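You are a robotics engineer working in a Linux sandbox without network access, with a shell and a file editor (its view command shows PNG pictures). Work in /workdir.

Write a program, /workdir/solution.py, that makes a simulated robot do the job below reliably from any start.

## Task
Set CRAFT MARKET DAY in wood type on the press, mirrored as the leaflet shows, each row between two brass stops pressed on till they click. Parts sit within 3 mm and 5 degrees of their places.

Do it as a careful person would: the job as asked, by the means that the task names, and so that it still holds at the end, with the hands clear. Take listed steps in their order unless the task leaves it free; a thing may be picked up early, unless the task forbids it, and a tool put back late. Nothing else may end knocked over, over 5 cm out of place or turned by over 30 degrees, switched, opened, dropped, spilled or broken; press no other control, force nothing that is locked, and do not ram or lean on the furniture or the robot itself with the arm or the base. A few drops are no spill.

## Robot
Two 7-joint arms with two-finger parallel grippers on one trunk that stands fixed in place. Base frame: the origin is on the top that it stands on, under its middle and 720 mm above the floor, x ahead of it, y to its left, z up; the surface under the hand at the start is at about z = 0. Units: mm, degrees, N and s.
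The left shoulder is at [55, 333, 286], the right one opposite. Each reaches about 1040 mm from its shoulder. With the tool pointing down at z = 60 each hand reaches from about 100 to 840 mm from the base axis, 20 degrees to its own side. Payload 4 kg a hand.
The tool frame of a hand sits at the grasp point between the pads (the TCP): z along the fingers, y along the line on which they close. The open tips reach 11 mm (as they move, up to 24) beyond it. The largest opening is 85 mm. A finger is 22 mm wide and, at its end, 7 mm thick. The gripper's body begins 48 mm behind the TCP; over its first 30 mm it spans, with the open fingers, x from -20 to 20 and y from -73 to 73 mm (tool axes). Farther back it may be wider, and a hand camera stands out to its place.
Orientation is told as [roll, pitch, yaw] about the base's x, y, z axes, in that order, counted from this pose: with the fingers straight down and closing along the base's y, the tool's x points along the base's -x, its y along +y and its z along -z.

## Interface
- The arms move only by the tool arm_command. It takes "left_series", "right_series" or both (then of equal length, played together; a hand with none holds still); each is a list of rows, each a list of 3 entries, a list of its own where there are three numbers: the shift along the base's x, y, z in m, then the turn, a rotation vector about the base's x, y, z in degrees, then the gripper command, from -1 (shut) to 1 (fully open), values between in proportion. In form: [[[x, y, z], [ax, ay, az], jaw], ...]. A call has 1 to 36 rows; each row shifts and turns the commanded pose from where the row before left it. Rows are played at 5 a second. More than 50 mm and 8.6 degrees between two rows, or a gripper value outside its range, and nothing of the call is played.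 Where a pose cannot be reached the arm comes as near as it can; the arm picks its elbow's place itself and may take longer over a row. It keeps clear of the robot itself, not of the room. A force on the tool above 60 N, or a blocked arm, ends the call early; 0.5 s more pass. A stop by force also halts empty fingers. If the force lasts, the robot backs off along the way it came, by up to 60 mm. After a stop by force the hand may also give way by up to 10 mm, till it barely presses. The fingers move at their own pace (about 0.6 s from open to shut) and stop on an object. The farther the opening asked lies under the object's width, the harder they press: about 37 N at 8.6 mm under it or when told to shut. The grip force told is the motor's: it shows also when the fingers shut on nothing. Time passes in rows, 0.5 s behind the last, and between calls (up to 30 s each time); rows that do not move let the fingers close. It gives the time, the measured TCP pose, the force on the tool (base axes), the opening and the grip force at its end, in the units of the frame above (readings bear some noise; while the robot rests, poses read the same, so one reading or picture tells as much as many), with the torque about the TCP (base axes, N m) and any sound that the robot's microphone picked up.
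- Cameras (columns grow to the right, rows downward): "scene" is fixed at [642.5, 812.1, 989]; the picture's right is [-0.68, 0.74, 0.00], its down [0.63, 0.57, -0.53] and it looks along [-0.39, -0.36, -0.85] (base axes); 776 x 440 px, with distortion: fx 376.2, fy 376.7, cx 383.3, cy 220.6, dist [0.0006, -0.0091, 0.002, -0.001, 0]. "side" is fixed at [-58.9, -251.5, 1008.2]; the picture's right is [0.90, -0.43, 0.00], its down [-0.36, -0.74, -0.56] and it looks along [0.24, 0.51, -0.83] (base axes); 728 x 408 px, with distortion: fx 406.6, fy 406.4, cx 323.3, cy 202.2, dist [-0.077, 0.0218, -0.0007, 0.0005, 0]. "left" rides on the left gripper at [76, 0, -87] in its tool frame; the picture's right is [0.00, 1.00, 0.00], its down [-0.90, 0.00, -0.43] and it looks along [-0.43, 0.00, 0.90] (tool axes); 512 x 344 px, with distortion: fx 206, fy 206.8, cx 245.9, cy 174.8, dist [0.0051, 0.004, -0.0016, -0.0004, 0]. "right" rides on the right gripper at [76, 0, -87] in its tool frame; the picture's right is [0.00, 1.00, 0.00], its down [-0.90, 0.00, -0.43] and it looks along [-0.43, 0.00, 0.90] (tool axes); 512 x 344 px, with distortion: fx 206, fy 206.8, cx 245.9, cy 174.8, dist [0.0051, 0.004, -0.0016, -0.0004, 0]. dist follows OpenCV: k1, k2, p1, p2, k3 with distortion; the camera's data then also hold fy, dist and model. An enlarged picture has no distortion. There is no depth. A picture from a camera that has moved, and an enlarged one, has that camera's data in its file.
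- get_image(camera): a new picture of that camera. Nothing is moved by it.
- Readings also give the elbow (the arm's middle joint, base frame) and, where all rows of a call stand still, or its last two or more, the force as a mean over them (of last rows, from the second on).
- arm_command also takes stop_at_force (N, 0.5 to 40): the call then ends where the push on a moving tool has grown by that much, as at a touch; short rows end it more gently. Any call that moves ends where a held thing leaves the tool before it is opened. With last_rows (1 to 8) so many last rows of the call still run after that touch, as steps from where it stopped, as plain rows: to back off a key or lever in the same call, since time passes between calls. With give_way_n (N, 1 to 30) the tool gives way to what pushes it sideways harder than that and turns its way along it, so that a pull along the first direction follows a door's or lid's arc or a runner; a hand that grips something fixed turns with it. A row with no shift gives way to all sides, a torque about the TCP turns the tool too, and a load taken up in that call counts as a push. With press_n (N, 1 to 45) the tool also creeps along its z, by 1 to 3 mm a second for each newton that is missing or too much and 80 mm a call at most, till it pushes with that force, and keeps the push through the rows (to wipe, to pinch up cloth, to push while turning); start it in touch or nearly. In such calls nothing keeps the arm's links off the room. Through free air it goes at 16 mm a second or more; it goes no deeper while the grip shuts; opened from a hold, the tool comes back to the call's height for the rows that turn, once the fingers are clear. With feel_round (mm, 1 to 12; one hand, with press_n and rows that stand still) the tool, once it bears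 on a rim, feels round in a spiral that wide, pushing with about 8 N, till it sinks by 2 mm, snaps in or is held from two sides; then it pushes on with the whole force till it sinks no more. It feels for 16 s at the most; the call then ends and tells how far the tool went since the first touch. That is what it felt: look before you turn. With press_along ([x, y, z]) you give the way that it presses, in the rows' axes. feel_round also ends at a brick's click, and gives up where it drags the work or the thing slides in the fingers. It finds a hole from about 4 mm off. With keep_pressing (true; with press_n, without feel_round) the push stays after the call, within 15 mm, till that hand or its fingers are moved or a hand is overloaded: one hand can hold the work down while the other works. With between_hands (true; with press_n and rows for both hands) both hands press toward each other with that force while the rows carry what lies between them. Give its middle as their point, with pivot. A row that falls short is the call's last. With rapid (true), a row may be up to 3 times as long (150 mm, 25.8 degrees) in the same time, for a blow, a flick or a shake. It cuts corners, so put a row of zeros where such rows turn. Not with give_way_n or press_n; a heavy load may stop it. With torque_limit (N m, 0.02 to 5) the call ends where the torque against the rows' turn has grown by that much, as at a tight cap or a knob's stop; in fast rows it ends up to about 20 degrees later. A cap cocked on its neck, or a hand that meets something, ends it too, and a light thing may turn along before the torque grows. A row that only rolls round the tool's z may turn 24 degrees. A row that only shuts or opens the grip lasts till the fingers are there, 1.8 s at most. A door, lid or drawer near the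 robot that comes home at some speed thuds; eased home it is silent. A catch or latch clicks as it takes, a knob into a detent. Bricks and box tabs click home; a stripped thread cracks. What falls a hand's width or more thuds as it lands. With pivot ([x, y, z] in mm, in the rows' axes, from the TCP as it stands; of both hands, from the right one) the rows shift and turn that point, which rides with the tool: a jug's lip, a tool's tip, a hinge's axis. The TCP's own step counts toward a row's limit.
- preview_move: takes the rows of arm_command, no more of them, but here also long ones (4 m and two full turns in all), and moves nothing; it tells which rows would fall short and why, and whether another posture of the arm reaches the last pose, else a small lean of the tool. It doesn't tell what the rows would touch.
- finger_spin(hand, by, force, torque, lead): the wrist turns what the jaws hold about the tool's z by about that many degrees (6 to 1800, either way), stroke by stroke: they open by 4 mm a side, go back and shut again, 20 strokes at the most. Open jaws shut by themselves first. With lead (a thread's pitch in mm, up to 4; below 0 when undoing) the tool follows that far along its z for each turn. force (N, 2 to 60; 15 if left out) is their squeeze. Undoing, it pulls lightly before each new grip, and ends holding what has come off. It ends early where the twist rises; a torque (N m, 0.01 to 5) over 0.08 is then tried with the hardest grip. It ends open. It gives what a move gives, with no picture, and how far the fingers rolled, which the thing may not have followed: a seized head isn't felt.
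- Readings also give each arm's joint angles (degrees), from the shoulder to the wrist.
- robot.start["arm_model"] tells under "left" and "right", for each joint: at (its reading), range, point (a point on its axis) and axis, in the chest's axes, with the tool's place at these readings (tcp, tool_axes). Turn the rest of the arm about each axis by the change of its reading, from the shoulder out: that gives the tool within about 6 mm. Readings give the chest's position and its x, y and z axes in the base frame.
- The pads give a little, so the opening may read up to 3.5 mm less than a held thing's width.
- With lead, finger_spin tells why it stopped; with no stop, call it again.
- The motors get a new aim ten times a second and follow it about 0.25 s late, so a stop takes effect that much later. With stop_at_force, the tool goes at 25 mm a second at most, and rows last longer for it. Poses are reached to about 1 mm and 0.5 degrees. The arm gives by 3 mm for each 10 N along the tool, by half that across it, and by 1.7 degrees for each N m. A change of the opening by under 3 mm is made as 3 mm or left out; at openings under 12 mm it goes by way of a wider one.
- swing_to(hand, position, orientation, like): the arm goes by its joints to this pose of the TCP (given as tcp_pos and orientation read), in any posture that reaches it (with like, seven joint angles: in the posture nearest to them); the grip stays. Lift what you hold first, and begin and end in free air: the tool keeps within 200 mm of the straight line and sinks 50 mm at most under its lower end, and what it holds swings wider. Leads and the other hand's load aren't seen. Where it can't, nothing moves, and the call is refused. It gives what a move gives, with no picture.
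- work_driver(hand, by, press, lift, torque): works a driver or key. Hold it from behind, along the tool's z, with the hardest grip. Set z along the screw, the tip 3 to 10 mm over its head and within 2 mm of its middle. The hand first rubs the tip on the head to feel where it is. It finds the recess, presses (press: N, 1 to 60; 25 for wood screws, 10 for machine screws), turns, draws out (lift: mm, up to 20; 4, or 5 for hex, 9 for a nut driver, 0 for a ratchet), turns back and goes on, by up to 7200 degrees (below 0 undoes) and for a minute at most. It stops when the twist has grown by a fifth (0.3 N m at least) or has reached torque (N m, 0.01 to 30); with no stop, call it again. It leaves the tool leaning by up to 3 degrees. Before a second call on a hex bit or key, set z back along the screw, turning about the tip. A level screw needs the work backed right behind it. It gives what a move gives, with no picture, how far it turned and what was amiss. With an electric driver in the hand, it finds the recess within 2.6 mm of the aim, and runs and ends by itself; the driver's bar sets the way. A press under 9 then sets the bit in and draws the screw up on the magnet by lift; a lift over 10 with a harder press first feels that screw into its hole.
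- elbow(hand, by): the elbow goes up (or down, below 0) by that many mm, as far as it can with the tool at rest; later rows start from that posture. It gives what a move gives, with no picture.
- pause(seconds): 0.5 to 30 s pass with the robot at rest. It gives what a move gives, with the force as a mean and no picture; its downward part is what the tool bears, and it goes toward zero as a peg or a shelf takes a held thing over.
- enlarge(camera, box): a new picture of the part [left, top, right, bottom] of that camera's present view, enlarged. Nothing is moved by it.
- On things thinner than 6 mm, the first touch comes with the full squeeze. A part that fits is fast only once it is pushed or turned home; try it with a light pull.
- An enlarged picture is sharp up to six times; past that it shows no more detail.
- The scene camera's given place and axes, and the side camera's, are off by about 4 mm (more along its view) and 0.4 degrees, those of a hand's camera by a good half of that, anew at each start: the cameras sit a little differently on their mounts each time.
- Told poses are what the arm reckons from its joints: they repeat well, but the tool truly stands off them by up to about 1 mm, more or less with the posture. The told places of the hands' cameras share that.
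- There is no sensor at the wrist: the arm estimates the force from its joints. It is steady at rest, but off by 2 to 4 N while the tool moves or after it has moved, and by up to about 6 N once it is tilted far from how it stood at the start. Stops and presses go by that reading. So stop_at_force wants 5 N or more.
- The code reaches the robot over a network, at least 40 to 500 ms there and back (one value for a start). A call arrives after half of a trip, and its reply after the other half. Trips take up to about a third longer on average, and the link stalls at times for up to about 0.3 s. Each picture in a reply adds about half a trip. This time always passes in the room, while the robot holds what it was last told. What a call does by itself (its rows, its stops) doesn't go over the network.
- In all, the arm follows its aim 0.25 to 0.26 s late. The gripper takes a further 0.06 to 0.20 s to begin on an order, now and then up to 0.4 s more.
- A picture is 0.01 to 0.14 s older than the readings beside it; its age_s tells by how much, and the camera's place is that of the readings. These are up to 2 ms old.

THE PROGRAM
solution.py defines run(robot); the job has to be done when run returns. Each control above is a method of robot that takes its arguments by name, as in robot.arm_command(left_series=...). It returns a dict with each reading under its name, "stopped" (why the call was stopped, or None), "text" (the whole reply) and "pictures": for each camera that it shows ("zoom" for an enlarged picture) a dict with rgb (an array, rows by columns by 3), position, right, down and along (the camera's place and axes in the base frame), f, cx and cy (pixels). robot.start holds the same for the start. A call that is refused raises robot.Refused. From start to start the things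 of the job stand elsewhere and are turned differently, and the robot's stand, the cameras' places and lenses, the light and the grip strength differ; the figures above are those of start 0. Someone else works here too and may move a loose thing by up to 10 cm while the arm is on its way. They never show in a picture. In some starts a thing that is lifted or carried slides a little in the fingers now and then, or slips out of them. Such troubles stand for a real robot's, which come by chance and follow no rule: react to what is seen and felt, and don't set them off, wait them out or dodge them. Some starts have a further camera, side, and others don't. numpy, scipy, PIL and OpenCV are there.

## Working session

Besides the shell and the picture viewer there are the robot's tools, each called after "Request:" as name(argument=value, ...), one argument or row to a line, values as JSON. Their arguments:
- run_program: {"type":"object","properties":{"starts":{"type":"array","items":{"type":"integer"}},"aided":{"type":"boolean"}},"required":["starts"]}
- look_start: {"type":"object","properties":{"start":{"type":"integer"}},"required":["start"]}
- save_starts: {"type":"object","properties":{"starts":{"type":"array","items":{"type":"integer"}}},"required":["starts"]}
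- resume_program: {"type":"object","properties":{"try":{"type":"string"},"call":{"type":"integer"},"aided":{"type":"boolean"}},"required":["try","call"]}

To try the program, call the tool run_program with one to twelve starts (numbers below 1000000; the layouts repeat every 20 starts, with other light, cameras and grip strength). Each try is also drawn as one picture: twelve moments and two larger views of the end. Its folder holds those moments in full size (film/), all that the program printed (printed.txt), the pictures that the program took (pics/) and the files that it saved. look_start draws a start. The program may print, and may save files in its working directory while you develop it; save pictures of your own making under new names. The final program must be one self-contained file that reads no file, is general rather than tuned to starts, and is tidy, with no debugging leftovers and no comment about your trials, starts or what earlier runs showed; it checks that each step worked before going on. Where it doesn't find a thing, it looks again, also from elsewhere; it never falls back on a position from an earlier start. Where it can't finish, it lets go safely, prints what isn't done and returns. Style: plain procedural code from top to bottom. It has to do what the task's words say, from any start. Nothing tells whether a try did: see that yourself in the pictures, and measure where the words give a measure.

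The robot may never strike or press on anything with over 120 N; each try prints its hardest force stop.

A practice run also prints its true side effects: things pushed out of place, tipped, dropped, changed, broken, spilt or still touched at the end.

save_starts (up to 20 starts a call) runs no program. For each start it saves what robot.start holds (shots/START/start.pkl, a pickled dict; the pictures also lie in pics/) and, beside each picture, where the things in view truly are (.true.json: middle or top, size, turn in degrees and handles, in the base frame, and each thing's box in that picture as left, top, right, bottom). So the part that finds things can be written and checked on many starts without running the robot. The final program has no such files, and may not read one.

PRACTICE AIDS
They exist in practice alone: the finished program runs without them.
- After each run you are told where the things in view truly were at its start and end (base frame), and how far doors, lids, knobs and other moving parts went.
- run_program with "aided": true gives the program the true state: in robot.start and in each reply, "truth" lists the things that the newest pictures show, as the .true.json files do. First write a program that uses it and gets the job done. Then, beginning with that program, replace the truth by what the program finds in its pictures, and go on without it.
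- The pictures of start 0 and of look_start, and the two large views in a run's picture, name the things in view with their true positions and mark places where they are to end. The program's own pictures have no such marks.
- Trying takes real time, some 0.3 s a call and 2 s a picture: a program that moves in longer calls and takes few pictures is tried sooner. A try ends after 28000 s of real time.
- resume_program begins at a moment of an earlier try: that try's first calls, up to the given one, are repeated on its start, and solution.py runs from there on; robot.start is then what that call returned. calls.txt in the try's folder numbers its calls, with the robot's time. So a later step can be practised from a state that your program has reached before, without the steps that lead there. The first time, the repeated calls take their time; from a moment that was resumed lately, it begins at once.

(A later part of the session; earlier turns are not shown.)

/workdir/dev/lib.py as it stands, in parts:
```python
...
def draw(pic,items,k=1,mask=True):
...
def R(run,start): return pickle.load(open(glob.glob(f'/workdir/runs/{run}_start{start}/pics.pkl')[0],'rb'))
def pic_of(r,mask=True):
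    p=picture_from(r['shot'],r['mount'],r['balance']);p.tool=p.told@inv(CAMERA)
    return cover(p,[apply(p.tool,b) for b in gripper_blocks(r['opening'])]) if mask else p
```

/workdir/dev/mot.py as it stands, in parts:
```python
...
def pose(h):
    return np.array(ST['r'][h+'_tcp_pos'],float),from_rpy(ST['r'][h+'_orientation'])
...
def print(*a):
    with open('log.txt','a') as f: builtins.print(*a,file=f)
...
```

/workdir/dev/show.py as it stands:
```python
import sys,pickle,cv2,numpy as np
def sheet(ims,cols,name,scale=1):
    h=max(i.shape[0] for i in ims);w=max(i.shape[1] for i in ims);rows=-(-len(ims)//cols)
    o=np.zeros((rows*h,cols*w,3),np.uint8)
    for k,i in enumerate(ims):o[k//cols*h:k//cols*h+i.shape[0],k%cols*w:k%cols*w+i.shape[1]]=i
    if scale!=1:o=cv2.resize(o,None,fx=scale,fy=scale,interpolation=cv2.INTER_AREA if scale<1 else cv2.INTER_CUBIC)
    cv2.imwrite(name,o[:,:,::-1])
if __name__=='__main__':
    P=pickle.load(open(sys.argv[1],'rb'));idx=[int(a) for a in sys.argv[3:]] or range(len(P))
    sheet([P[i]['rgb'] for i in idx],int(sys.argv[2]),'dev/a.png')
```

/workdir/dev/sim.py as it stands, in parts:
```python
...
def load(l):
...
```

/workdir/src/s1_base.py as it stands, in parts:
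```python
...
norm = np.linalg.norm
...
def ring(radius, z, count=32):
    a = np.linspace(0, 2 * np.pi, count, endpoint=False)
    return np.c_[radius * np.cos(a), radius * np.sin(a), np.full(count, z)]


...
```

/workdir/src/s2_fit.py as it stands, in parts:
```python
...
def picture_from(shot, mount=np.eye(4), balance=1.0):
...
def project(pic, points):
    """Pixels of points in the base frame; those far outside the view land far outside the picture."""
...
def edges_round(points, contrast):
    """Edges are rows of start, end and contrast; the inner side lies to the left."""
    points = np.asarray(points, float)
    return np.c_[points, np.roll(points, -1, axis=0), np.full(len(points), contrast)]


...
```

```bash
cd /workdir && cat > dev/m1.py <<'EOF'
exec(open('/workdir/dev/lib.py').read())
ims=[]
for l in (16,18):
    S=pickle.load(open(f'shots/{l}/start.pkl','rb'))
    for n in ('scene','side'):
        if n in S['pictures']:
            pic=picture_from(S['pictures'][n]);c=project(pic,np.array([0,0,80.]));im=np.uint8(pic.rgb)
            ims.append(cv2.resize(cv2.getRectSubPix(im,(200,150),tuple(map(float,c))),None,fx=3,fy=3,interpolation=cv2.INTER_CUBIC));print(l,n,pic.pose[:3,3])
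sheet(ims,2,'dev/a.png')
for l in (16,18):
    P=R('013',l)
    for i,r in enumerate(P):
        pic=pic_of(r);u=project(pic,np.array([0,0,100.]))
        if 0<u[0]<512 and 0<u[1]<344: print(l,i,r['hand'],pic.pose[:3,3].round(),u.round())
EOF
python3 dev/m1.py
```

```text
16 scene [1028.8  546.4  921.5]
16 side [-395.1  251.5  921.5]
18 scene [1237.7  117.1  864.8]
18 side [-649.7  520.6 1083.8]
16 6 right [101. -77. 327.] [373. 151.]
16 7 left [ 90.  92. 325.] [108. 204.]
16 11 left [ 42. -76. 335.] [152. 113.]
16 12 right [ 49. 122. 337.] [407. 162.]
18 6 right [ 98. -80. 335.] [370. 158.]
18 7 left [ 93.  90. 326.] [109. 199.]
18 11 left [ 41. -80. 335.] [151. 109.]
18 12 right [ 50. 120. 343.] [403. 165.]
```

View /workdir/dev/a.png

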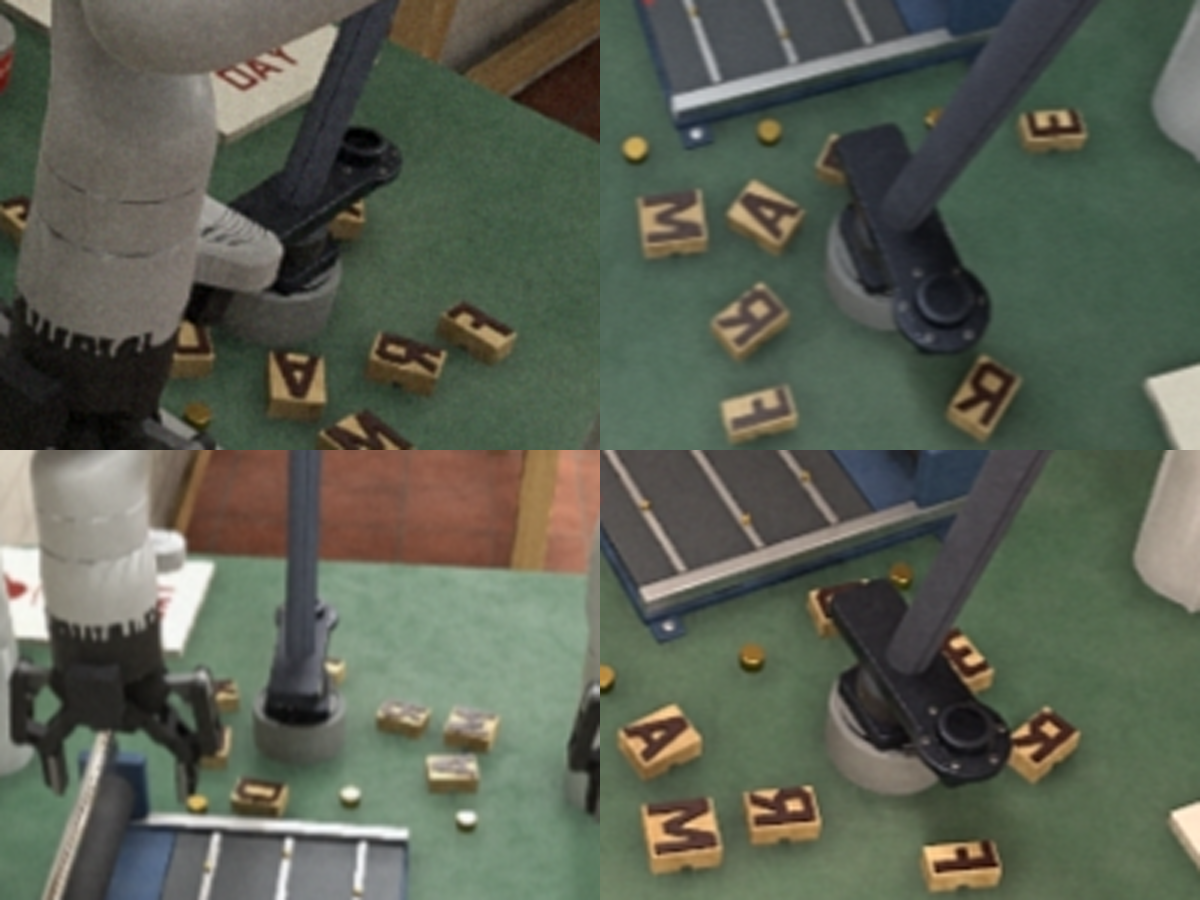

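```bash
cd /workdir && cat > dev/m2.py <<'EOF'
exec(open('/workdir/dev/lib.py').read())
ims=[];P=R('013',16);I=np.eye(4)
pics=[pic_of(P[i]) for i in (6,7,11,12)]+[pic_of(R('018',48)[94])]
S=pickle.load(open('shots/16/start.pkl','rb'));pics.append(picture_from(S['pictures']['side']))
exec(open('dev/mast.py').read())
for pic in pics:
    c=project(pic,np.array([-10,0,85.]));r=105*pic.focal[0]/norm(pic.pose[:3,3]-(0,0,85));k=250/r
    q=Record(**vars(pic));M=np.array([[k,0,250-k*c[0]],[0,k,250-k*c[1]]]);q.rgb=255*(cv2.warpAffine(pic.rgb,M,(500,500),flags=cv2.INTER_CUBIC).clip(0,255)/255)**.6;q.focal=pic.focal*k;q.centre=pic.centre*k+M[:,2]
    ims.append(draw(q,[(I,edges_round(e,0),col) for e,col in items],mask=False));print(pic.pose[:3,3].round())
sheet(ims,3,'dev/a.png')
EOF
cat > dev/mast.py <<'EOF'
def plate(z,x0=-85,x1=50,r=42): return np.array([(x1+r*0.75,-r,z),(x1+r*.75,r,z)]+[(x0+r*np.cos(a),r*np.sin(a),z) for a in np.linspace(np.pi/2,3*np.pi/2,9)])
items=[(ring(58,0),(255,0,0)),(ring(58,48),(255,0,0)),(plate(122),(0,255,255)),(plate(82),(255,255,0))]
EOF
python3 dev/m2.py
```

```text
[101. -77. 327.]
[ 90.  92. 325.]
[ 42. -76. 335.]
[ 49. 122. 337.]
[ 83.  84. 339.]
[-395.  252.  922.]
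```

View /workdir/dev/a.png

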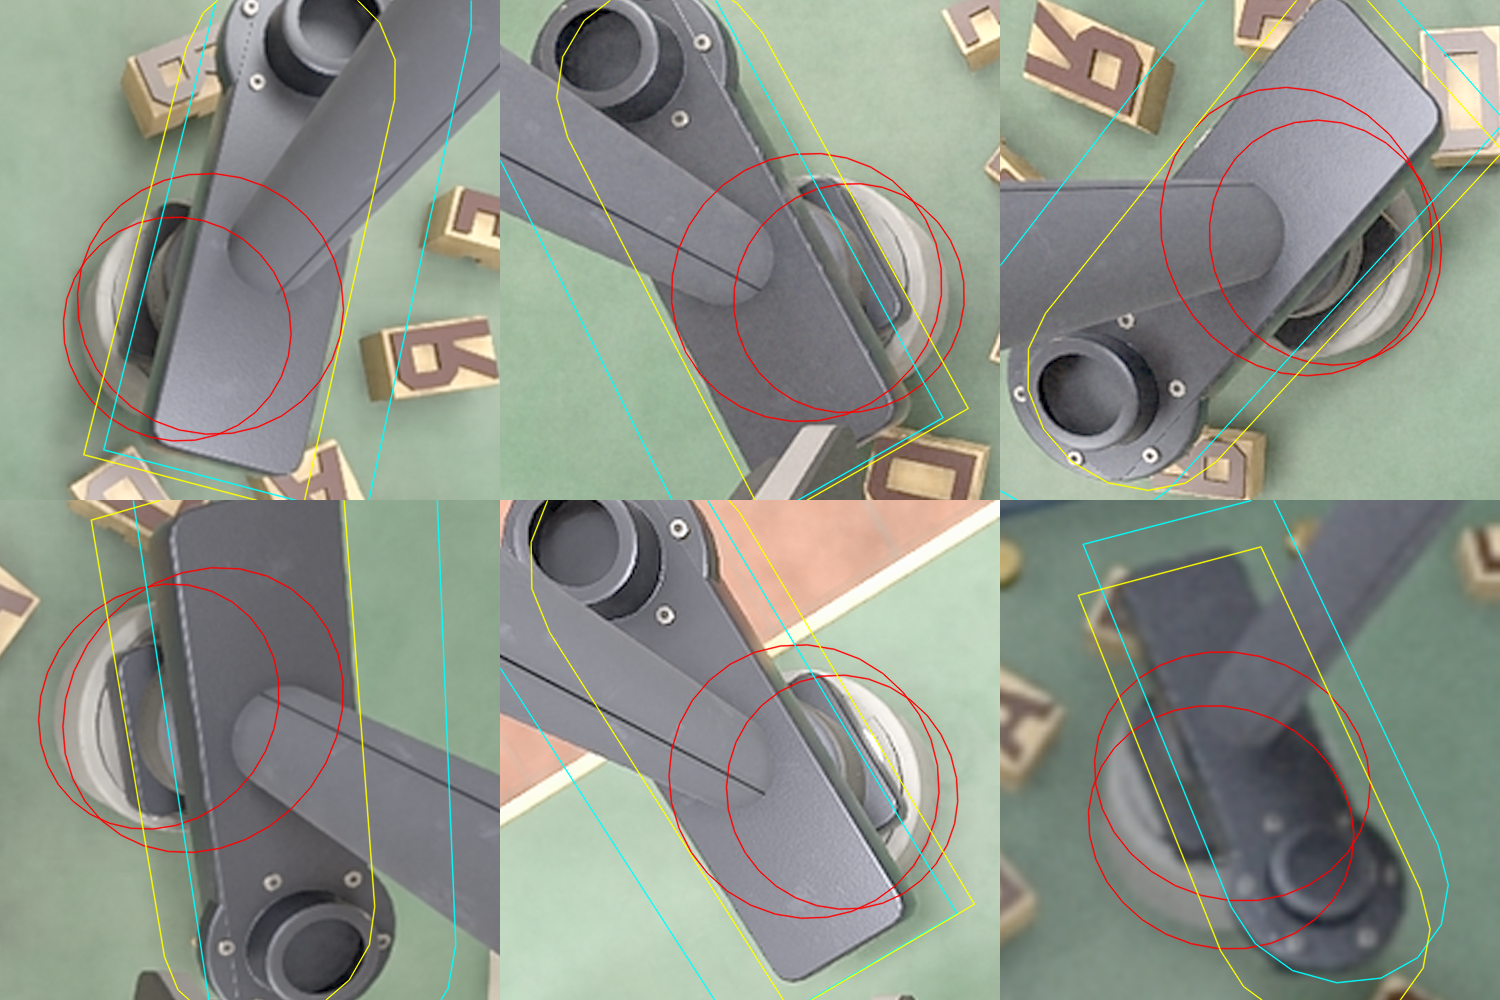

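```bash
cd /workdir && cat >> dev/m2.py <<'EOF'
def tri(obs):
    def res(p):
        out=[]
        for t,u in obs.items():
            pic=pics[t];c=project(pic,np.array([-10,0,85.]));k=250/(105*pic.focal[0]/norm(pic.pose[:3,3]-(0,0,85)))
            out+=list((project(pic,p)-c)*k+250-u)
        return out
    r=least_squares(res,np.array([0,0,90.]));return r.x.round(1),np.abs(r.fun).max().round(1)
if len(sys.argv)>1:
  print('socket',tri({1:(98,48),2:(85,402),3:(320,462),4:(78,45)}))
  print('screw+y',tri({1:(181,119),4:(165,115),3:(273,382),2:(127,320)}))
  print('screw-y',tri({0:(258,82),2:(177,388),3:(353,379)}))
  print('screw side',tri({1:(202,42),4:(179,28),3:(226,447),2:(20,394)}))
  print('corner+y',tri({0:(297,474),1:(395,415),3:(172,15),4:(404,415)}))
  print('corner-y',tri({0:(153,441),2:(442,120),4:(290,483)}))
EOF
python3 dev/m2.py t | tail -6
```

```text
socket (array([-82.7,  -1.4, 115.2]), np.float64(7.6))
screw+y (array([-53.3,   8.2, 107.6]), np.float64(2.7))
screw-y (array([-59.4, -18.5, 108.3]), np.float64(1.7))
screw side (array([-89.7,  23.2,  92.8]), np.float64(39.9))
corner+y (array([ 72.5,  25. , 108.2]), np.float64(3.8))
corner-y (array([ 71.8, -24.5, 105.3]), np.float64(4.3))
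```

```bash
cd /workdir && cat > dev/mast.py <<'EOF'
def plate(z): return np.array([(75,-26,z),(75,26,z),(-83,26,z),(-83,-26,z)])
items=[(ring(51,0),(255,0,0)),(ring(51,42),(255,0,0)),(plate(107),(0,255,255)),(plate(94),(255,255,0)),(ring(33,107)+(-83,0,0),(0,255,255)),(ring(19,118)+(-83,0,0),(0,255,255))]
items+=[(ring(19,z)+(-(z-107)*200/790,0,0),(255,0,255)) for z in (107,140,180,220,260,400,600)]
EOF
python3 dev/m2.py >/dev/null
```

```text
(no output)
```

View /workdir/dev/a.png

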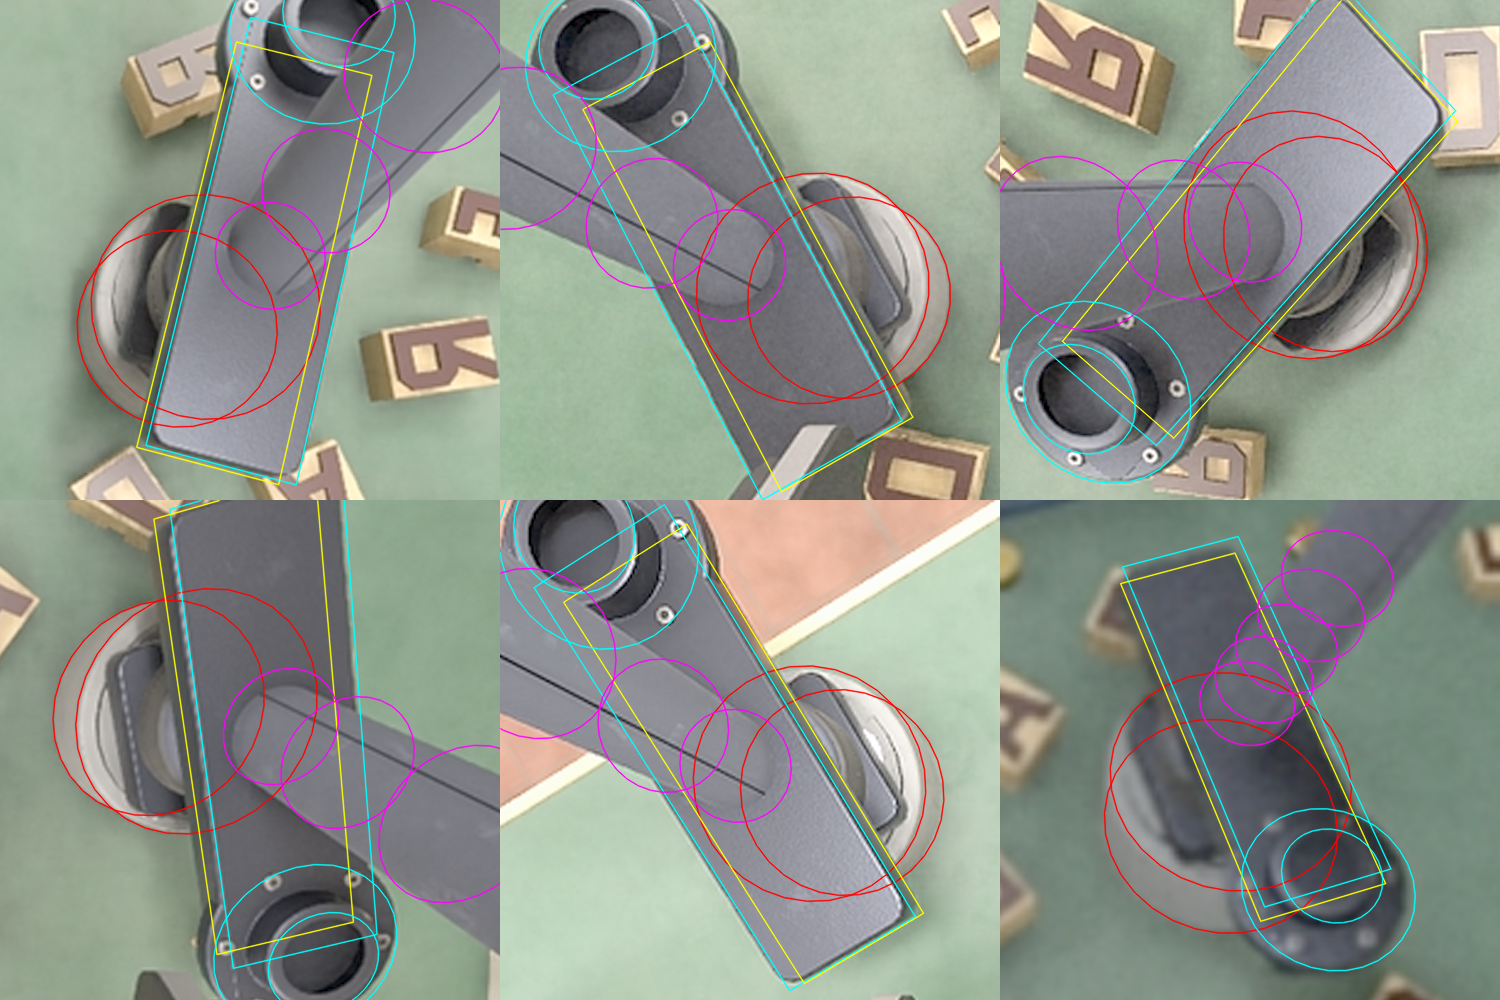

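```bash
cd /workdir && cat >> dev/m2.py <<'EOF'
obs={0:[(280,248),(475,35)],1:[(228,258),(0,128)],2:[(238,232),(0,264)],3:[(283,232),(500,345)],4:[(232,262),(0,128)],5:[(248,203),(457,3)]}
def res(v):
    out=[]
    for t,us in obs.items():
        pic=pics[t];c=project(pic,np.array([-10,0,85.]));k=250/(105*pic.focal[0]/norm(pic.pose[:3,3]-(0,0,85)))
        a,b=(project(pic,np.array([[v[0],v[1],107],[v[0]+v[2]*80,v[1]+v[3]*80,187]]))-c)*k+250;d=(b-a)/norm(b-a)
        out+=[d[0]*(u-a)[1]-d[1]*(u-a)[0] for u in us]
    return out
r=least_squares(res,np.zeros(4));print(r.x,r.fun)
EOF
python3 dev/m2.py | tail -1
cat > dev/m3.py <<'EOF'
exec(open('/workdir/dev/lib.py').read())
ims=[]
for l in (0,6,16,18):
    S=pickle.load(open(f'shots/{l}/start.pkl','rb'))
    pic=picture_from(S['pictures']['scene']);ims.append(draw(pic,[(np.eye(4),edges_round(ring(19,z)+(-(z-107)*float(sys.argv[1]),0,0),0),(255,0,255)) for z in range(107,900,100)],mask=False)[:400,:700])
sheet(ims,2,'dev/a.png')
EOF
python3 dev/m3.py 0.0
```

```text
[ 1.96  1.43 -0.32 -0.01] [ -2.41  18.36   4.25   2.84 -14.67   3.28   3.81 -14.79   0.84  -1.03   7.18   9.45]
```

View /workdir/dev/a.png

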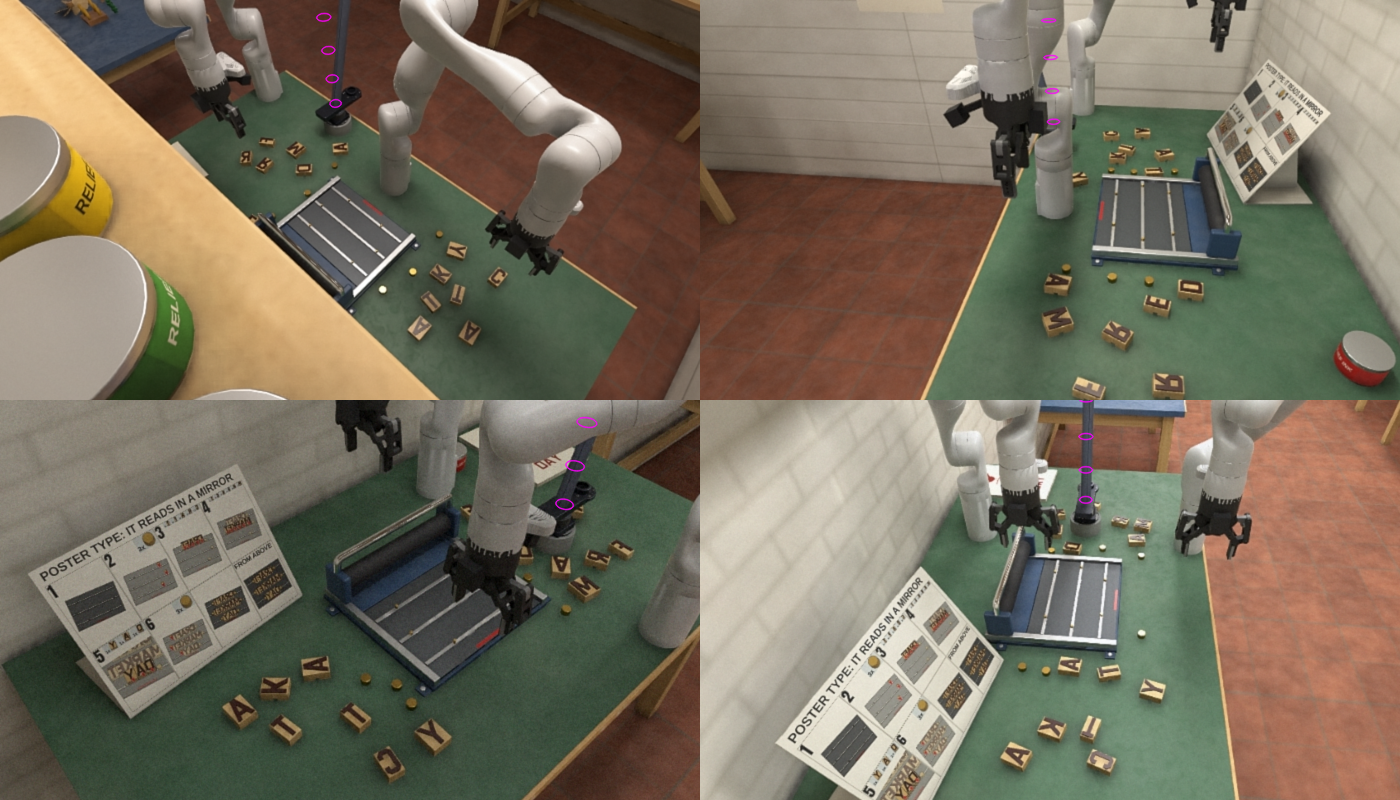

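```bash
cd /workdir && wc -l src/*.py && cat build.sh && cat src/s1_base.py src/s2_fit.py
```

```text
  195 src/s1_base.py
  169 src/s2_fit.py
  173 src/s3_find.py
  104 src/s3b_any.py
  246 src/s4_plan.py
  104 src/s5_move.py
  111 src/s6_prep.py
  133 src/s7_track.py
  159 src/s8_grip.py
  303 src/s9_hand.py
  116 src/sa_main.py
 1813 total
#!/bin/bash
cd /workdir; cat src/s*.py "$@" > solution.py; python3 -m py_compile solution.py && wc -l solution.py
"""Sets CRAFT MARKET DAY in wood type on the press, each row between two brass stops.

Lengths are in mm and angles in degrees; a pose is a 4 x 4 matrix. In the press's frame x runs to
the right and y toward the roller, from the table under the middle of the middle bar. A part's frame
lies in the middle of its underside, and a letter's y points to the top of its glyph.
"""
import collections
import functools
import itertools
import math
from types import SimpleNamespace as Record

import cv2
import numpy as np
from scipy.optimize import least_squares
from scipy.spatial.transform import Rotation

# ---------------------------------------------------------------- the things of the job

ROWS = (("CRAFT", 72.0), ("MARKET", 0.0), ("DAY", -72.0))
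STOP = "stop"
WIDTH = dict(F=25, E=27, T=29, C=31, R=33, D=35, K=37, A=39, Y=41, M=46, stop=20)
LENGTH, SHOULDER, TYPE_HEIGHT, STOP_HEIGHT = 50.8, 20.3, 23.3, 14.0
BED, BAR_TOP, STOP_SEAT, PIN_TOP, PLAY = 20.0, 24.0, 24.6, 33.0, 0.4
LEAFLET_LEAN = 25.5
# Outlines of the mirrored glyphs as seen from above; a second outline is a hole.
GLYPHS = {
    "C": [[(-7.3, 23), (-13.5, 16.9), (-13.5, 8.4), (-5.4, 8.4), (-5.4, 15.2), (5.4, 15.2), (5.4, -15.2),
           (-5.4, -15.2), (-5.4, -8.4), (-13.5, -8.4), (-13.5, -16.9), (-7.3, -23), (7.3, -23),
           (13.5, -16.9), (13.5, 16.9), (7.3, 23)]],
    "R": [[(-8.3, 23), (-14.5, 16.9), (-14.5, 1.6), (-8.4, -4.5), (-5, -4.5), (-14.4, -23), (-5.6, -23),
           (4.3, -4.5), (6.4, -4.5), (6.4, -23), (14.5, -23), (14.5, 23)],
          [(6.4, 15.2), (6.4, 3.2), (-6.3, 3.2), (-6.3, 15.2)]],
    "A": [[(-5.3, 23), (-17.5, -23), (-9, -23), (-6.2, -14), (6.2, -14), (9, -23), (17.5, -23), (5.3, 23)],
          [(0, 9.4), (4.3, -6.6), (-4.3, -6.6)]],
    "F": [[(-10.4, 23), (-10.4, 15.2), (2.4, 15.2), (2.4, 3.9), (-7.4, 3.9), (-7.4, -3.9), (2.4, -3.9),
           (2.4, -23), (10.5, -23), (10.5, 23)]],
    "T": [[(12.5, 23), (-12.5, 23), (-12.5, 15.5), (-4.2, 15.5), (-4.2, -23), (4.2, -23), (4.2, 15.5),
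           (12.5, 15.5)]],
    "M": [[(-21, 23), (-21, -23), (-12.9, -23), (-12.9, 9.7), (-3.8, -13.7), (3.8, -13.7), (12.9, 9.7),
           (12.9, -23), (21, -23), (21, 23), (10, 23), (0, -3), (-10, 23)]],
    "K": [[(-16.2, 23), (-2.9, 2), (-16.4, -23), (-6.6, -23), (3, -6.5), (8.4, -6.5), (8.4, -23), (16.5, -23),
           (16.5, 23), (8.4, 23), (8.4, 3.6), (6.8, 3.6), (-6.3, 23)]],
    "E": [[(-11.5, 23), (-11.5, 15.2), (3.4, 15.2), (3.4, 3.9), (-8.2, 3.9), (-8.2, -3.9), (3.4, -3.9),
           (3.4, -15.2), (-11.5, -15.2), (-11.5, -23), (11.5, -23), (11.5, 23)]],
    "D": [[(-9.4, 23), (-15.5, 16.9), (-15.5, -16.9), (-9.4, -23), (15.5, -23), (15.5, 23)],
          [(-7.4, 15.2), (7.4, 15.2), (7.4, -15.2), (-7.4, -15.2)]],
    "Y": [[(18.5, 23), (9.9, 23), (0, 5.8), (-9.9, 23), (-18.5, 23), (-4.6, -3), (-4.6, -23), (4.6, -23),
           (4.6, -3)]],
}
# A row fills the room between its two stops, which gives the places of the pins.
PINS = [(side * (sum(WIDTH[c] + PLAY for c in word) + PLAY + WIDTH[STOP]) / 2, y)
        for side in (1, -1) for word, y in ROWS]


class Trouble(Exception):
    """A step did not work out."""


# ---------------------------------------------------------------- poses

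DOWN = np.diag([-1.0, 1.0, -1.0, 1.0])
inv = np.linalg.inv
norm = np.linalg.norm


def shift(x=0.0, y=0.0, z=0.0):
    pose = np.eye(4)
    pose[:3, 3] = x, y, z
    return pose


def turn(x=0.0, y=0.0, z=0.0):
    pose = np.eye(4)
    pose[:3, :3] = cv2.Rodrigues(np.radians([x, y, z]))[0]
    return pose


def nudge(six):
    return shift(*six[:3]) @ turn(*six[3:])


def six_of(pose):
    return np.r_[pose[:3, 3], Rotation.from_matrix(pose[:3, :3]).as_rotvec(degrees=True)]


def apply(pose, points):
    return np.asarray(points, float) @ pose[:3, :3].T + pose[:3, 3]


def apart(a, b):
    """The level distance between two poses."""
    return norm((a - b)[:2, 3])


def yaw_of(pose):
    return math.degrees(math.atan2(pose[1, 0], pose[0, 0]))


def lean_of(pose):
    return math.degrees(math.acos(np.clip(pose[2, 2], -1, 1)))


def wrap(angle):
    return (angle + 180) % 360 - 180


def corners(xs, ys, zs):
    return np.array(list(itertools.product(xs, ys, zs)), float)


def ring(radius, z, count=32):
    a = np.linspace(0, 2 * np.pi, count, endpoint=False)
    return np.c_[radius * np.cos(a), radius * np.sin(a), np.full(count, z)]


def body_of(kind):
    """The corners of a part's body."""
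    if kind == STOP:
        return np.vstack([ring(10, 0.4), ring(10, STOP_HEIGHT - 0.8), ring(9.2, STOP_HEIGHT)])
    return corners((-WIDTH[kind] / 2, WIDTH[kind] / 2), (-LENGTH / 2, LENGTH / 2), (0, SHOULDER))


def hull_of(kind):
    """The corners of a part with its glyph."""
    face = [] if kind == STOP else [(x, y, TYPE_HEIGHT) for x, y in GLYPHS[kind][0]]
    return np.array([*body_of(kind), *face])


def middle_of(kind):
    return shift(z=(STOP_HEIGHT if kind == STOP else TYPE_HEIGHT - 1) / 2)


def lowest(kind, pose):
    return apply(pose, hull_of(kind))[:, 2].min()


def resting(kind, turned):
    """The pose of a part that is turned in this way and rests on the origin."""
    pose = turned @ inv(middle_of(kind))
    return shift(z=-round(lowest(kind, pose))) @ pose


# ---------------------------------------------------------------- the shape of the robot

HANDS = ("left", "right")
CAMERA = shift(76, 0, -87) @ turn(y=-25.4) @ turn(z=90)
UPPER_ARM, FOREARM, HAND_LENGTH = 421.0, 314.0, 310.0
SHORTEST, LONGEST = 243.0, 733.0


def tip_of(opening):
    """How far the fingertips reach beyond the TCP."""
    return 0.96 * math.sqrt(57.15 ** 2 - (opening / 2 - 5) ** 2) - 30.4


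def gripper_prisms(opening):
    """The gripper as prisms along the tool's x: half length, outline in y and z, spacing of test points."""
    y, tip = opening / 2, tip_of(opening)
    knuckle = (61 + 0.12 * opening, -62 - 0.25 * opening)
    finger = [(11, [(y, tip), (y + 7.5, tip), (y + 7.5, tip - 38), (y, tip - 38)], 5),
              (9, [(y + 7, tip - 5), (y + 14, tip - 12), (y + 14, tip - 40), (y + 7, tip - 40)], 8),
              (14, [(y + 3, tip - 35), (y + 17, tip - 35), (y + 32, tip - 46), (y + 32, tip - 58), (y, tip - 52)], 9),
              (20, [(y - 2, tip - 46), (y + 12, tip - 50), (22, -80), (6, -76)], 15),
              (14, [(y + 20, tip - 56), (y + 32, tip - 56), knuckle, (34, -92), (26, -80)], 15)]
    other = [(half, [(-a, b) for a, b in outline], step) for half, outline, step in finger]
    return finger + other + [(21, [(-32, -66), (32, -66), (38, -95), (-38, -95)], 15)]


def gripper_blocks(opening):
    return [np.array([(x, y, z) for x in (-half, half) for y, z in outline])
            for half, outline, _ in gripper_prisms(opening)]


def balls(points, radius=0.0):
    return np.c_[points, np.full(len(points), radius)]


@functools.lru_cache(maxsize=None)
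def hand_shape(opening):
    """The hand as groups of balls (x, y, z, radius) in the tool's frame."""
    groups = []
    for half, outline, step in gripper_prisms(opening):
        rim = np.vstack([np.linspace(a, b, math.ceil(math.dist(a, b) / step), endpoint=False)
                         for a, b in zip(outline, outline[1:] + outline[:1])])
        points = [(x, y, z) for x in np.linspace(-half, half, math.ceil(2 * half / step) + 1) for y, z in rim]
        groups.append(balls(points, 0.0 if step < 9 else 2.0))
    camera = balls(corners((70, 88), (-12, 0, 12), (-105, -88)), 16)
    plug = balls(corners((-46,), (-12, 0, 12), (-130, -115, -100)), 12)
    fin = balls(corners((40, 58), (-28, 0, 28), (-162,)), 28)
    body = balls(corners((0,), (0,), np.arange(-115, -300, -22)), 48)
    return (np.vstack(groups[0:2] + groups[5:7]), np.vstack(groups[2:5] + groups[7:]),
            np.vstack([camera, plug, fin, body, balls([(0, 0, -HAND_LENGTH)], 72)]))


# ---------------------------------------------------------------- fitting outlines to pictures

# Colour weights that are higher on the inner side of an edge than on its outer side.
BRIGHT, WARM, BRASS, YELLOW, RED, NOT_YELLOW, EITHER = range(7)
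CONTRASTS = np.array([(0.33, 0.33, 0.33), (1, 0, -1), (1.3, -0.8, -0.5), (0.5, 0.5, -1), (1, -1, 0),
                      (-0.15, -1, 0.8), (0.33, 0.33, 0.33)], np.float32)


def picture_from(shot, mount=np.eye(4), balance=1.0):
    told = np.eye(4)
    told[:3] = np.stack([shot["right"], shot["down"], shot["along"], shot["position"]], axis=1)
    told[:3, :3] = Rotation.from_matrix(told[:3, :3]).as_matrix()
    rgb = np.asarray(shot["rgb"], np.float32) * np.float32(balance)
    return Record(rgb=rgb, told=told, pose=told @ mount, dist=shot.get("dist"),
                  focal=np.array([shot["f"], shot.get("fy", shot["f"])]),
                  centre=np.array([shot["cx"], shot["cy"]]), free=np.ones(rgb.shape[:2], np.uint8))


def project(pic, points):
    """Pixels of points in the base frame; those far outside the view land far outside the picture."""
    local = apply(inv(pic.pose), points)
    xy = np.clip(local[..., :2] / np.maximum(local[..., 2:], 1.0), -20, 20)
    if pic.dist is not None:
        k1, k2, p1, p2, k3 = pic.dist
        x, y = xy[..., 0], xy[..., 1]
        r = np.minimum(x * x + y * y, 2.5)
        xy = xy * (1 + k1 * r + k2 * r * r + k3 * r ** 3)[..., None] + np.stack(
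            [2 * p1 * x * y + p2 * (r + 2 * x * x), p1 * (r + 2 * y * y) + 2 * p2 * x * y], axis=-1)
    return xy * pic.focal + pic.centre


def sample(image, pixels, border=cv2.BORDER_REPLICATE):
    return cv2.remap(image, pixels.astype(np.float32), None, cv2.INTER_LINEAR, borderMode=border)


def cover(pic, blocks, grow=2):
    """A copy of the picture in which what lies behind these convex blocks counts as unseen."""
    hidden = np.zeros_like(pic.free)
    for block in blocks:
        if apply(inv(pic.pose), block)[:, 2].max() > 1:
            cv2.fillConvexPoly(hidden, cv2.convexHull(np.int32(np.round(project(pic, block)))), 1)
    hidden = cv2.dilate(hidden, np.ones((2 * grow + 1, 2 * grow + 1), np.uint8))
    return Record(**{**vars(pic), "free": pic.free & (1 - hidden)})


def edges_round(points, contrast):
    """Edges are rows of start, end and contrast; the inner side lies to the left."""
    points = np.asarray(points, float)
    return np.c_[points, np.roll(points, -1, axis=0), np.full(len(points), contrast)]


def silhouette(pic, pose, body, contrast):
    hull = cv2.convexHull(np.float32(project(pic, apply(pose, body))), clockwise=True, returnPoints=False)
    return edges_round(body[hull[:, 0]], contrast)


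def part_edges(kind, outline_contrast=BRASS):
    def edges_of(pic, pose):
        eye = apply(inv(pose), pic.pose[:3, 3])
        if kind == STOP:
            end = ring(9.2, STOP_HEIGHT) if eye[2] > STOP_HEIGHT / 2 else ring(9.6, 0)
            return np.vstack([silhouette(pic, pose, body_of(kind), outline_contrast), edges_round(end, EITHER)])
        if eye[2] < TYPE_HEIGHT:
            return silhouette(pic, pose, hull_of(kind), WARM)
        edges = [silhouette(pic, pose, body_of(kind), WARM)]
        for outline in GLYPHS[kind]:
            face = edges_round(np.c_[outline, np.full(len(outline), TYPE_HEIGHT)], NOT_YELLOW)
            wall_seen = np.cross(face[:, 3:6] - face[:, :3], eye - face[:, :3])[:, 2] < 0
            face[wall_seen, 2] = face[wall_seen, 5] = SHOULDER
            edges.append(face)
        return np.vstack(edges)
    return edges_of


def press_edges(parts=()):
    """The edges of the bars, the pins and the red mark, or of the parts (kind, pose on the press) that hide them."""
    def edges_of(pic, pose):
        pin = np.vstack([ring(3, BAR_TOP, 12), ring(3, PIN_TOP - 1, 12), ring(2, PIN_TOP, 12)])
        edges = [edges_round([(-40, -111, BED), (40, -111, BED), (40, -104, BED), (-40, -104, BED)], RED)]
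        edges += [silhouette(pic, pose, pin + (x, y, 0), YELLOW) for x, y in PINS
                  if all(apart(place, shift(x, y)) > 8 for _, place in parts)]
        for _, y in ROWS:
            taken = sorted(place[0, 3] + side * (WIDTH[kind] / 2 + 6) for kind, place in parts for side in (-1, 1)
                           if abs(place[1, 3] - y) < 20)
            for x0, x1 in [(-148, taken[0]), (taken[-1], 148)] if taken else [(-148, 148)]:
                bar = np.c_[(x0, x1, x1, x0), y + 3.4 * np.array((-1, -1, 1, 1)), np.full(4, BAR_TOP - 0.3)]
                edges.append(edges_round(bar, BRIGHT)[::2])
        for kind, place in parts:
            own = part_edges(kind)(pic, pose @ place)
            own = own if kind == STOP else own[own[:, 6] != WARM]
            edges.append(np.c_[apply(place, own[:, :3]), apply(place, own[:, 3:6]), own[:, 6]])
        return np.vstack(edges)
    return edges_of


def edge_profiles(pic, pose, edges, reach):
    """For points along the edges: the contrast across the edge, and how the six motions move them."""
    ends = project(pic, apply(pose, edges[:, :6].reshape(-1, 2, 3)))
    counts = np.clip(norm(ends[:, 1] - ends[:, 0], axis=1) / 5, 1, 60).astype(int)
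    along = np.concatenate([(np.arange(n) + 0.5) / n for n in counts])[:, None]
    edges = np.repeat(edges, counts, axis=0)
    points = edges[:, :3] + along * (edges[:, 3:6] - edges[:, :3])
    pixels = project(pic, apply(pose, points))
    tangent = project(pic, apply(pose, points + 0.01 * (edges[:, 3:6] - edges[:, :3]))) - pixels
    seen = sample(pic.free, pixels[None], cv2.BORDER_CONSTANT)[0] > 0
    if seen.sum() < 8:
        return None
    points, pixels, tangent, contrast = points[seen], pixels[seen], tangent[seen], edges[seen, 6].astype(int)
    tangent /= norm(tangent, axis=1, keepdims=True) + 1e-9
    outward = np.c_[-tangent[:, 1], tangent[:, 0]]
    steps = np.arange(-2 * reach - 3, 2 * reach + 4)[None, :, None] / 2
    line = pixels[:, None] + steps * outward[:, None]
    colour = sum(sample(pic.rgb, line + s * tangent[:, None]) for s in (-1.2, 0, 1.2)) / 3
    light = cv2.blur(colour.mean(2), (15, 1))[:, 3:-3]
    change = (colour[:, :-6] + colour[:, 1:-5] + colour[:, 2:-4] - colour[:, 4:-2] - colour[:, 5:-1] - colour[:, 6:]) / 3
    drop = np.einsum("nsc,nc->ns", change, CONTRASTS[contrast])
    drop[contrast == EITHER] = np.sqrt(np.mean(change[contrast == EITHER] ** 2, axis=2))
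    drop *= np.clip(130 / (light + 15), 0.9, 2.6)
    motions = [((project(pic, apply(pose @ nudge(0.01 * unit), points)) - pixels) * outward).sum(1) / 0.01
               for unit in np.eye(6)]
    return drop, np.stack(motions, axis=1)


def all_profiles(pics, pose, edges_of, reach):
    found = [edge_profiles(pic, pose, edges_of(pic, pose), reach) for pic in pics]
    return [np.concatenate(arrays) for arrays in zip(*filter(None, found))]


def fit(pics, pose, edges_of, spread, search=()):
    """Moves a pose till its edges lie on those of the pictures.

    spread tells how far each of the six motions may be off; search lists (motion, range, step) to try
    first. Gives the pose and the share of the visible edges that the pictures bear out.
    """
    first = pose
    if search:
        tries = np.zeros((1, 6))
        for motion, span, step in search:
            tries = (tries[:, None] + np.arange(-span, span + 1e-6, step)[:, None] * np.eye(6)[motion]).reshape(-1, 6)
        found = all_profiles(pics, pose, edges_of, 40)
        if not found:
            return pose, 0.0
        drop, motions = found
        coarse = max(step * np.percentile(abs(motions[:, motion]), 80) for motion, _, step in search)
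        gain = cv2.dilate(np.float32(np.tanh(np.maximum(drop, 0) / 25)), np.ones((1, 2 * int(coarse) + 1)))
        index = np.clip(np.round(2 * tries @ motions.T).astype(int) + 80, 0, 160)
        pose = pose @ nudge(tries[gain[np.arange(len(gain)), index].sum(1).argmax()])
    share = 0.0
    for reach in (6, 6, 4, 4, 3, 2, 2):
        found = all_profiles(pics, pose, edges_of, reach)
        if not found:
            return pose, 0.0
        drop, motions = found
        rows, offsets = np.arange(len(drop)), np.arange(-2 * reach, 2 * reach + 1) / 2
        best = np.clip((drop * np.exp(-0.5 * (offsets / reach) ** 2)).argmax(1), 1, len(offsets) - 2)
        before, peak, after = (drop[rows, best + k] for k in (-1, 0, 1))
        miss = offsets[best] + np.clip(0.25 * (after - before) / np.maximum(2 * peak - before - after, 1e-3), -1, 1)
        trust = np.clip((peak - 4) / 20, 0, 1)
        prior, so_far, step = np.diag(1 / np.square(spread)), six_of(inv(first) @ pose), np.zeros(6)
        for scale in (reach, reach / 2, reach / 3, reach / 3):
            weight = trust / (1 + ((miss - motions @ step) / scale) ** 2) ** 2
            step = np.linalg.solve(motions.T @ (weight[:, None] * motions) + prior,
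                                   motions.T @ (weight * miss) - prior @ so_far)
        pose = pose @ nudge(step)
        near = max(1.3, 0.6 * np.median(norm(motions[:, :3], axis=1)))
        share = float(np.mean((peak > 8) & (abs(miss - motions @ step) < near)))
    return pose, share
```

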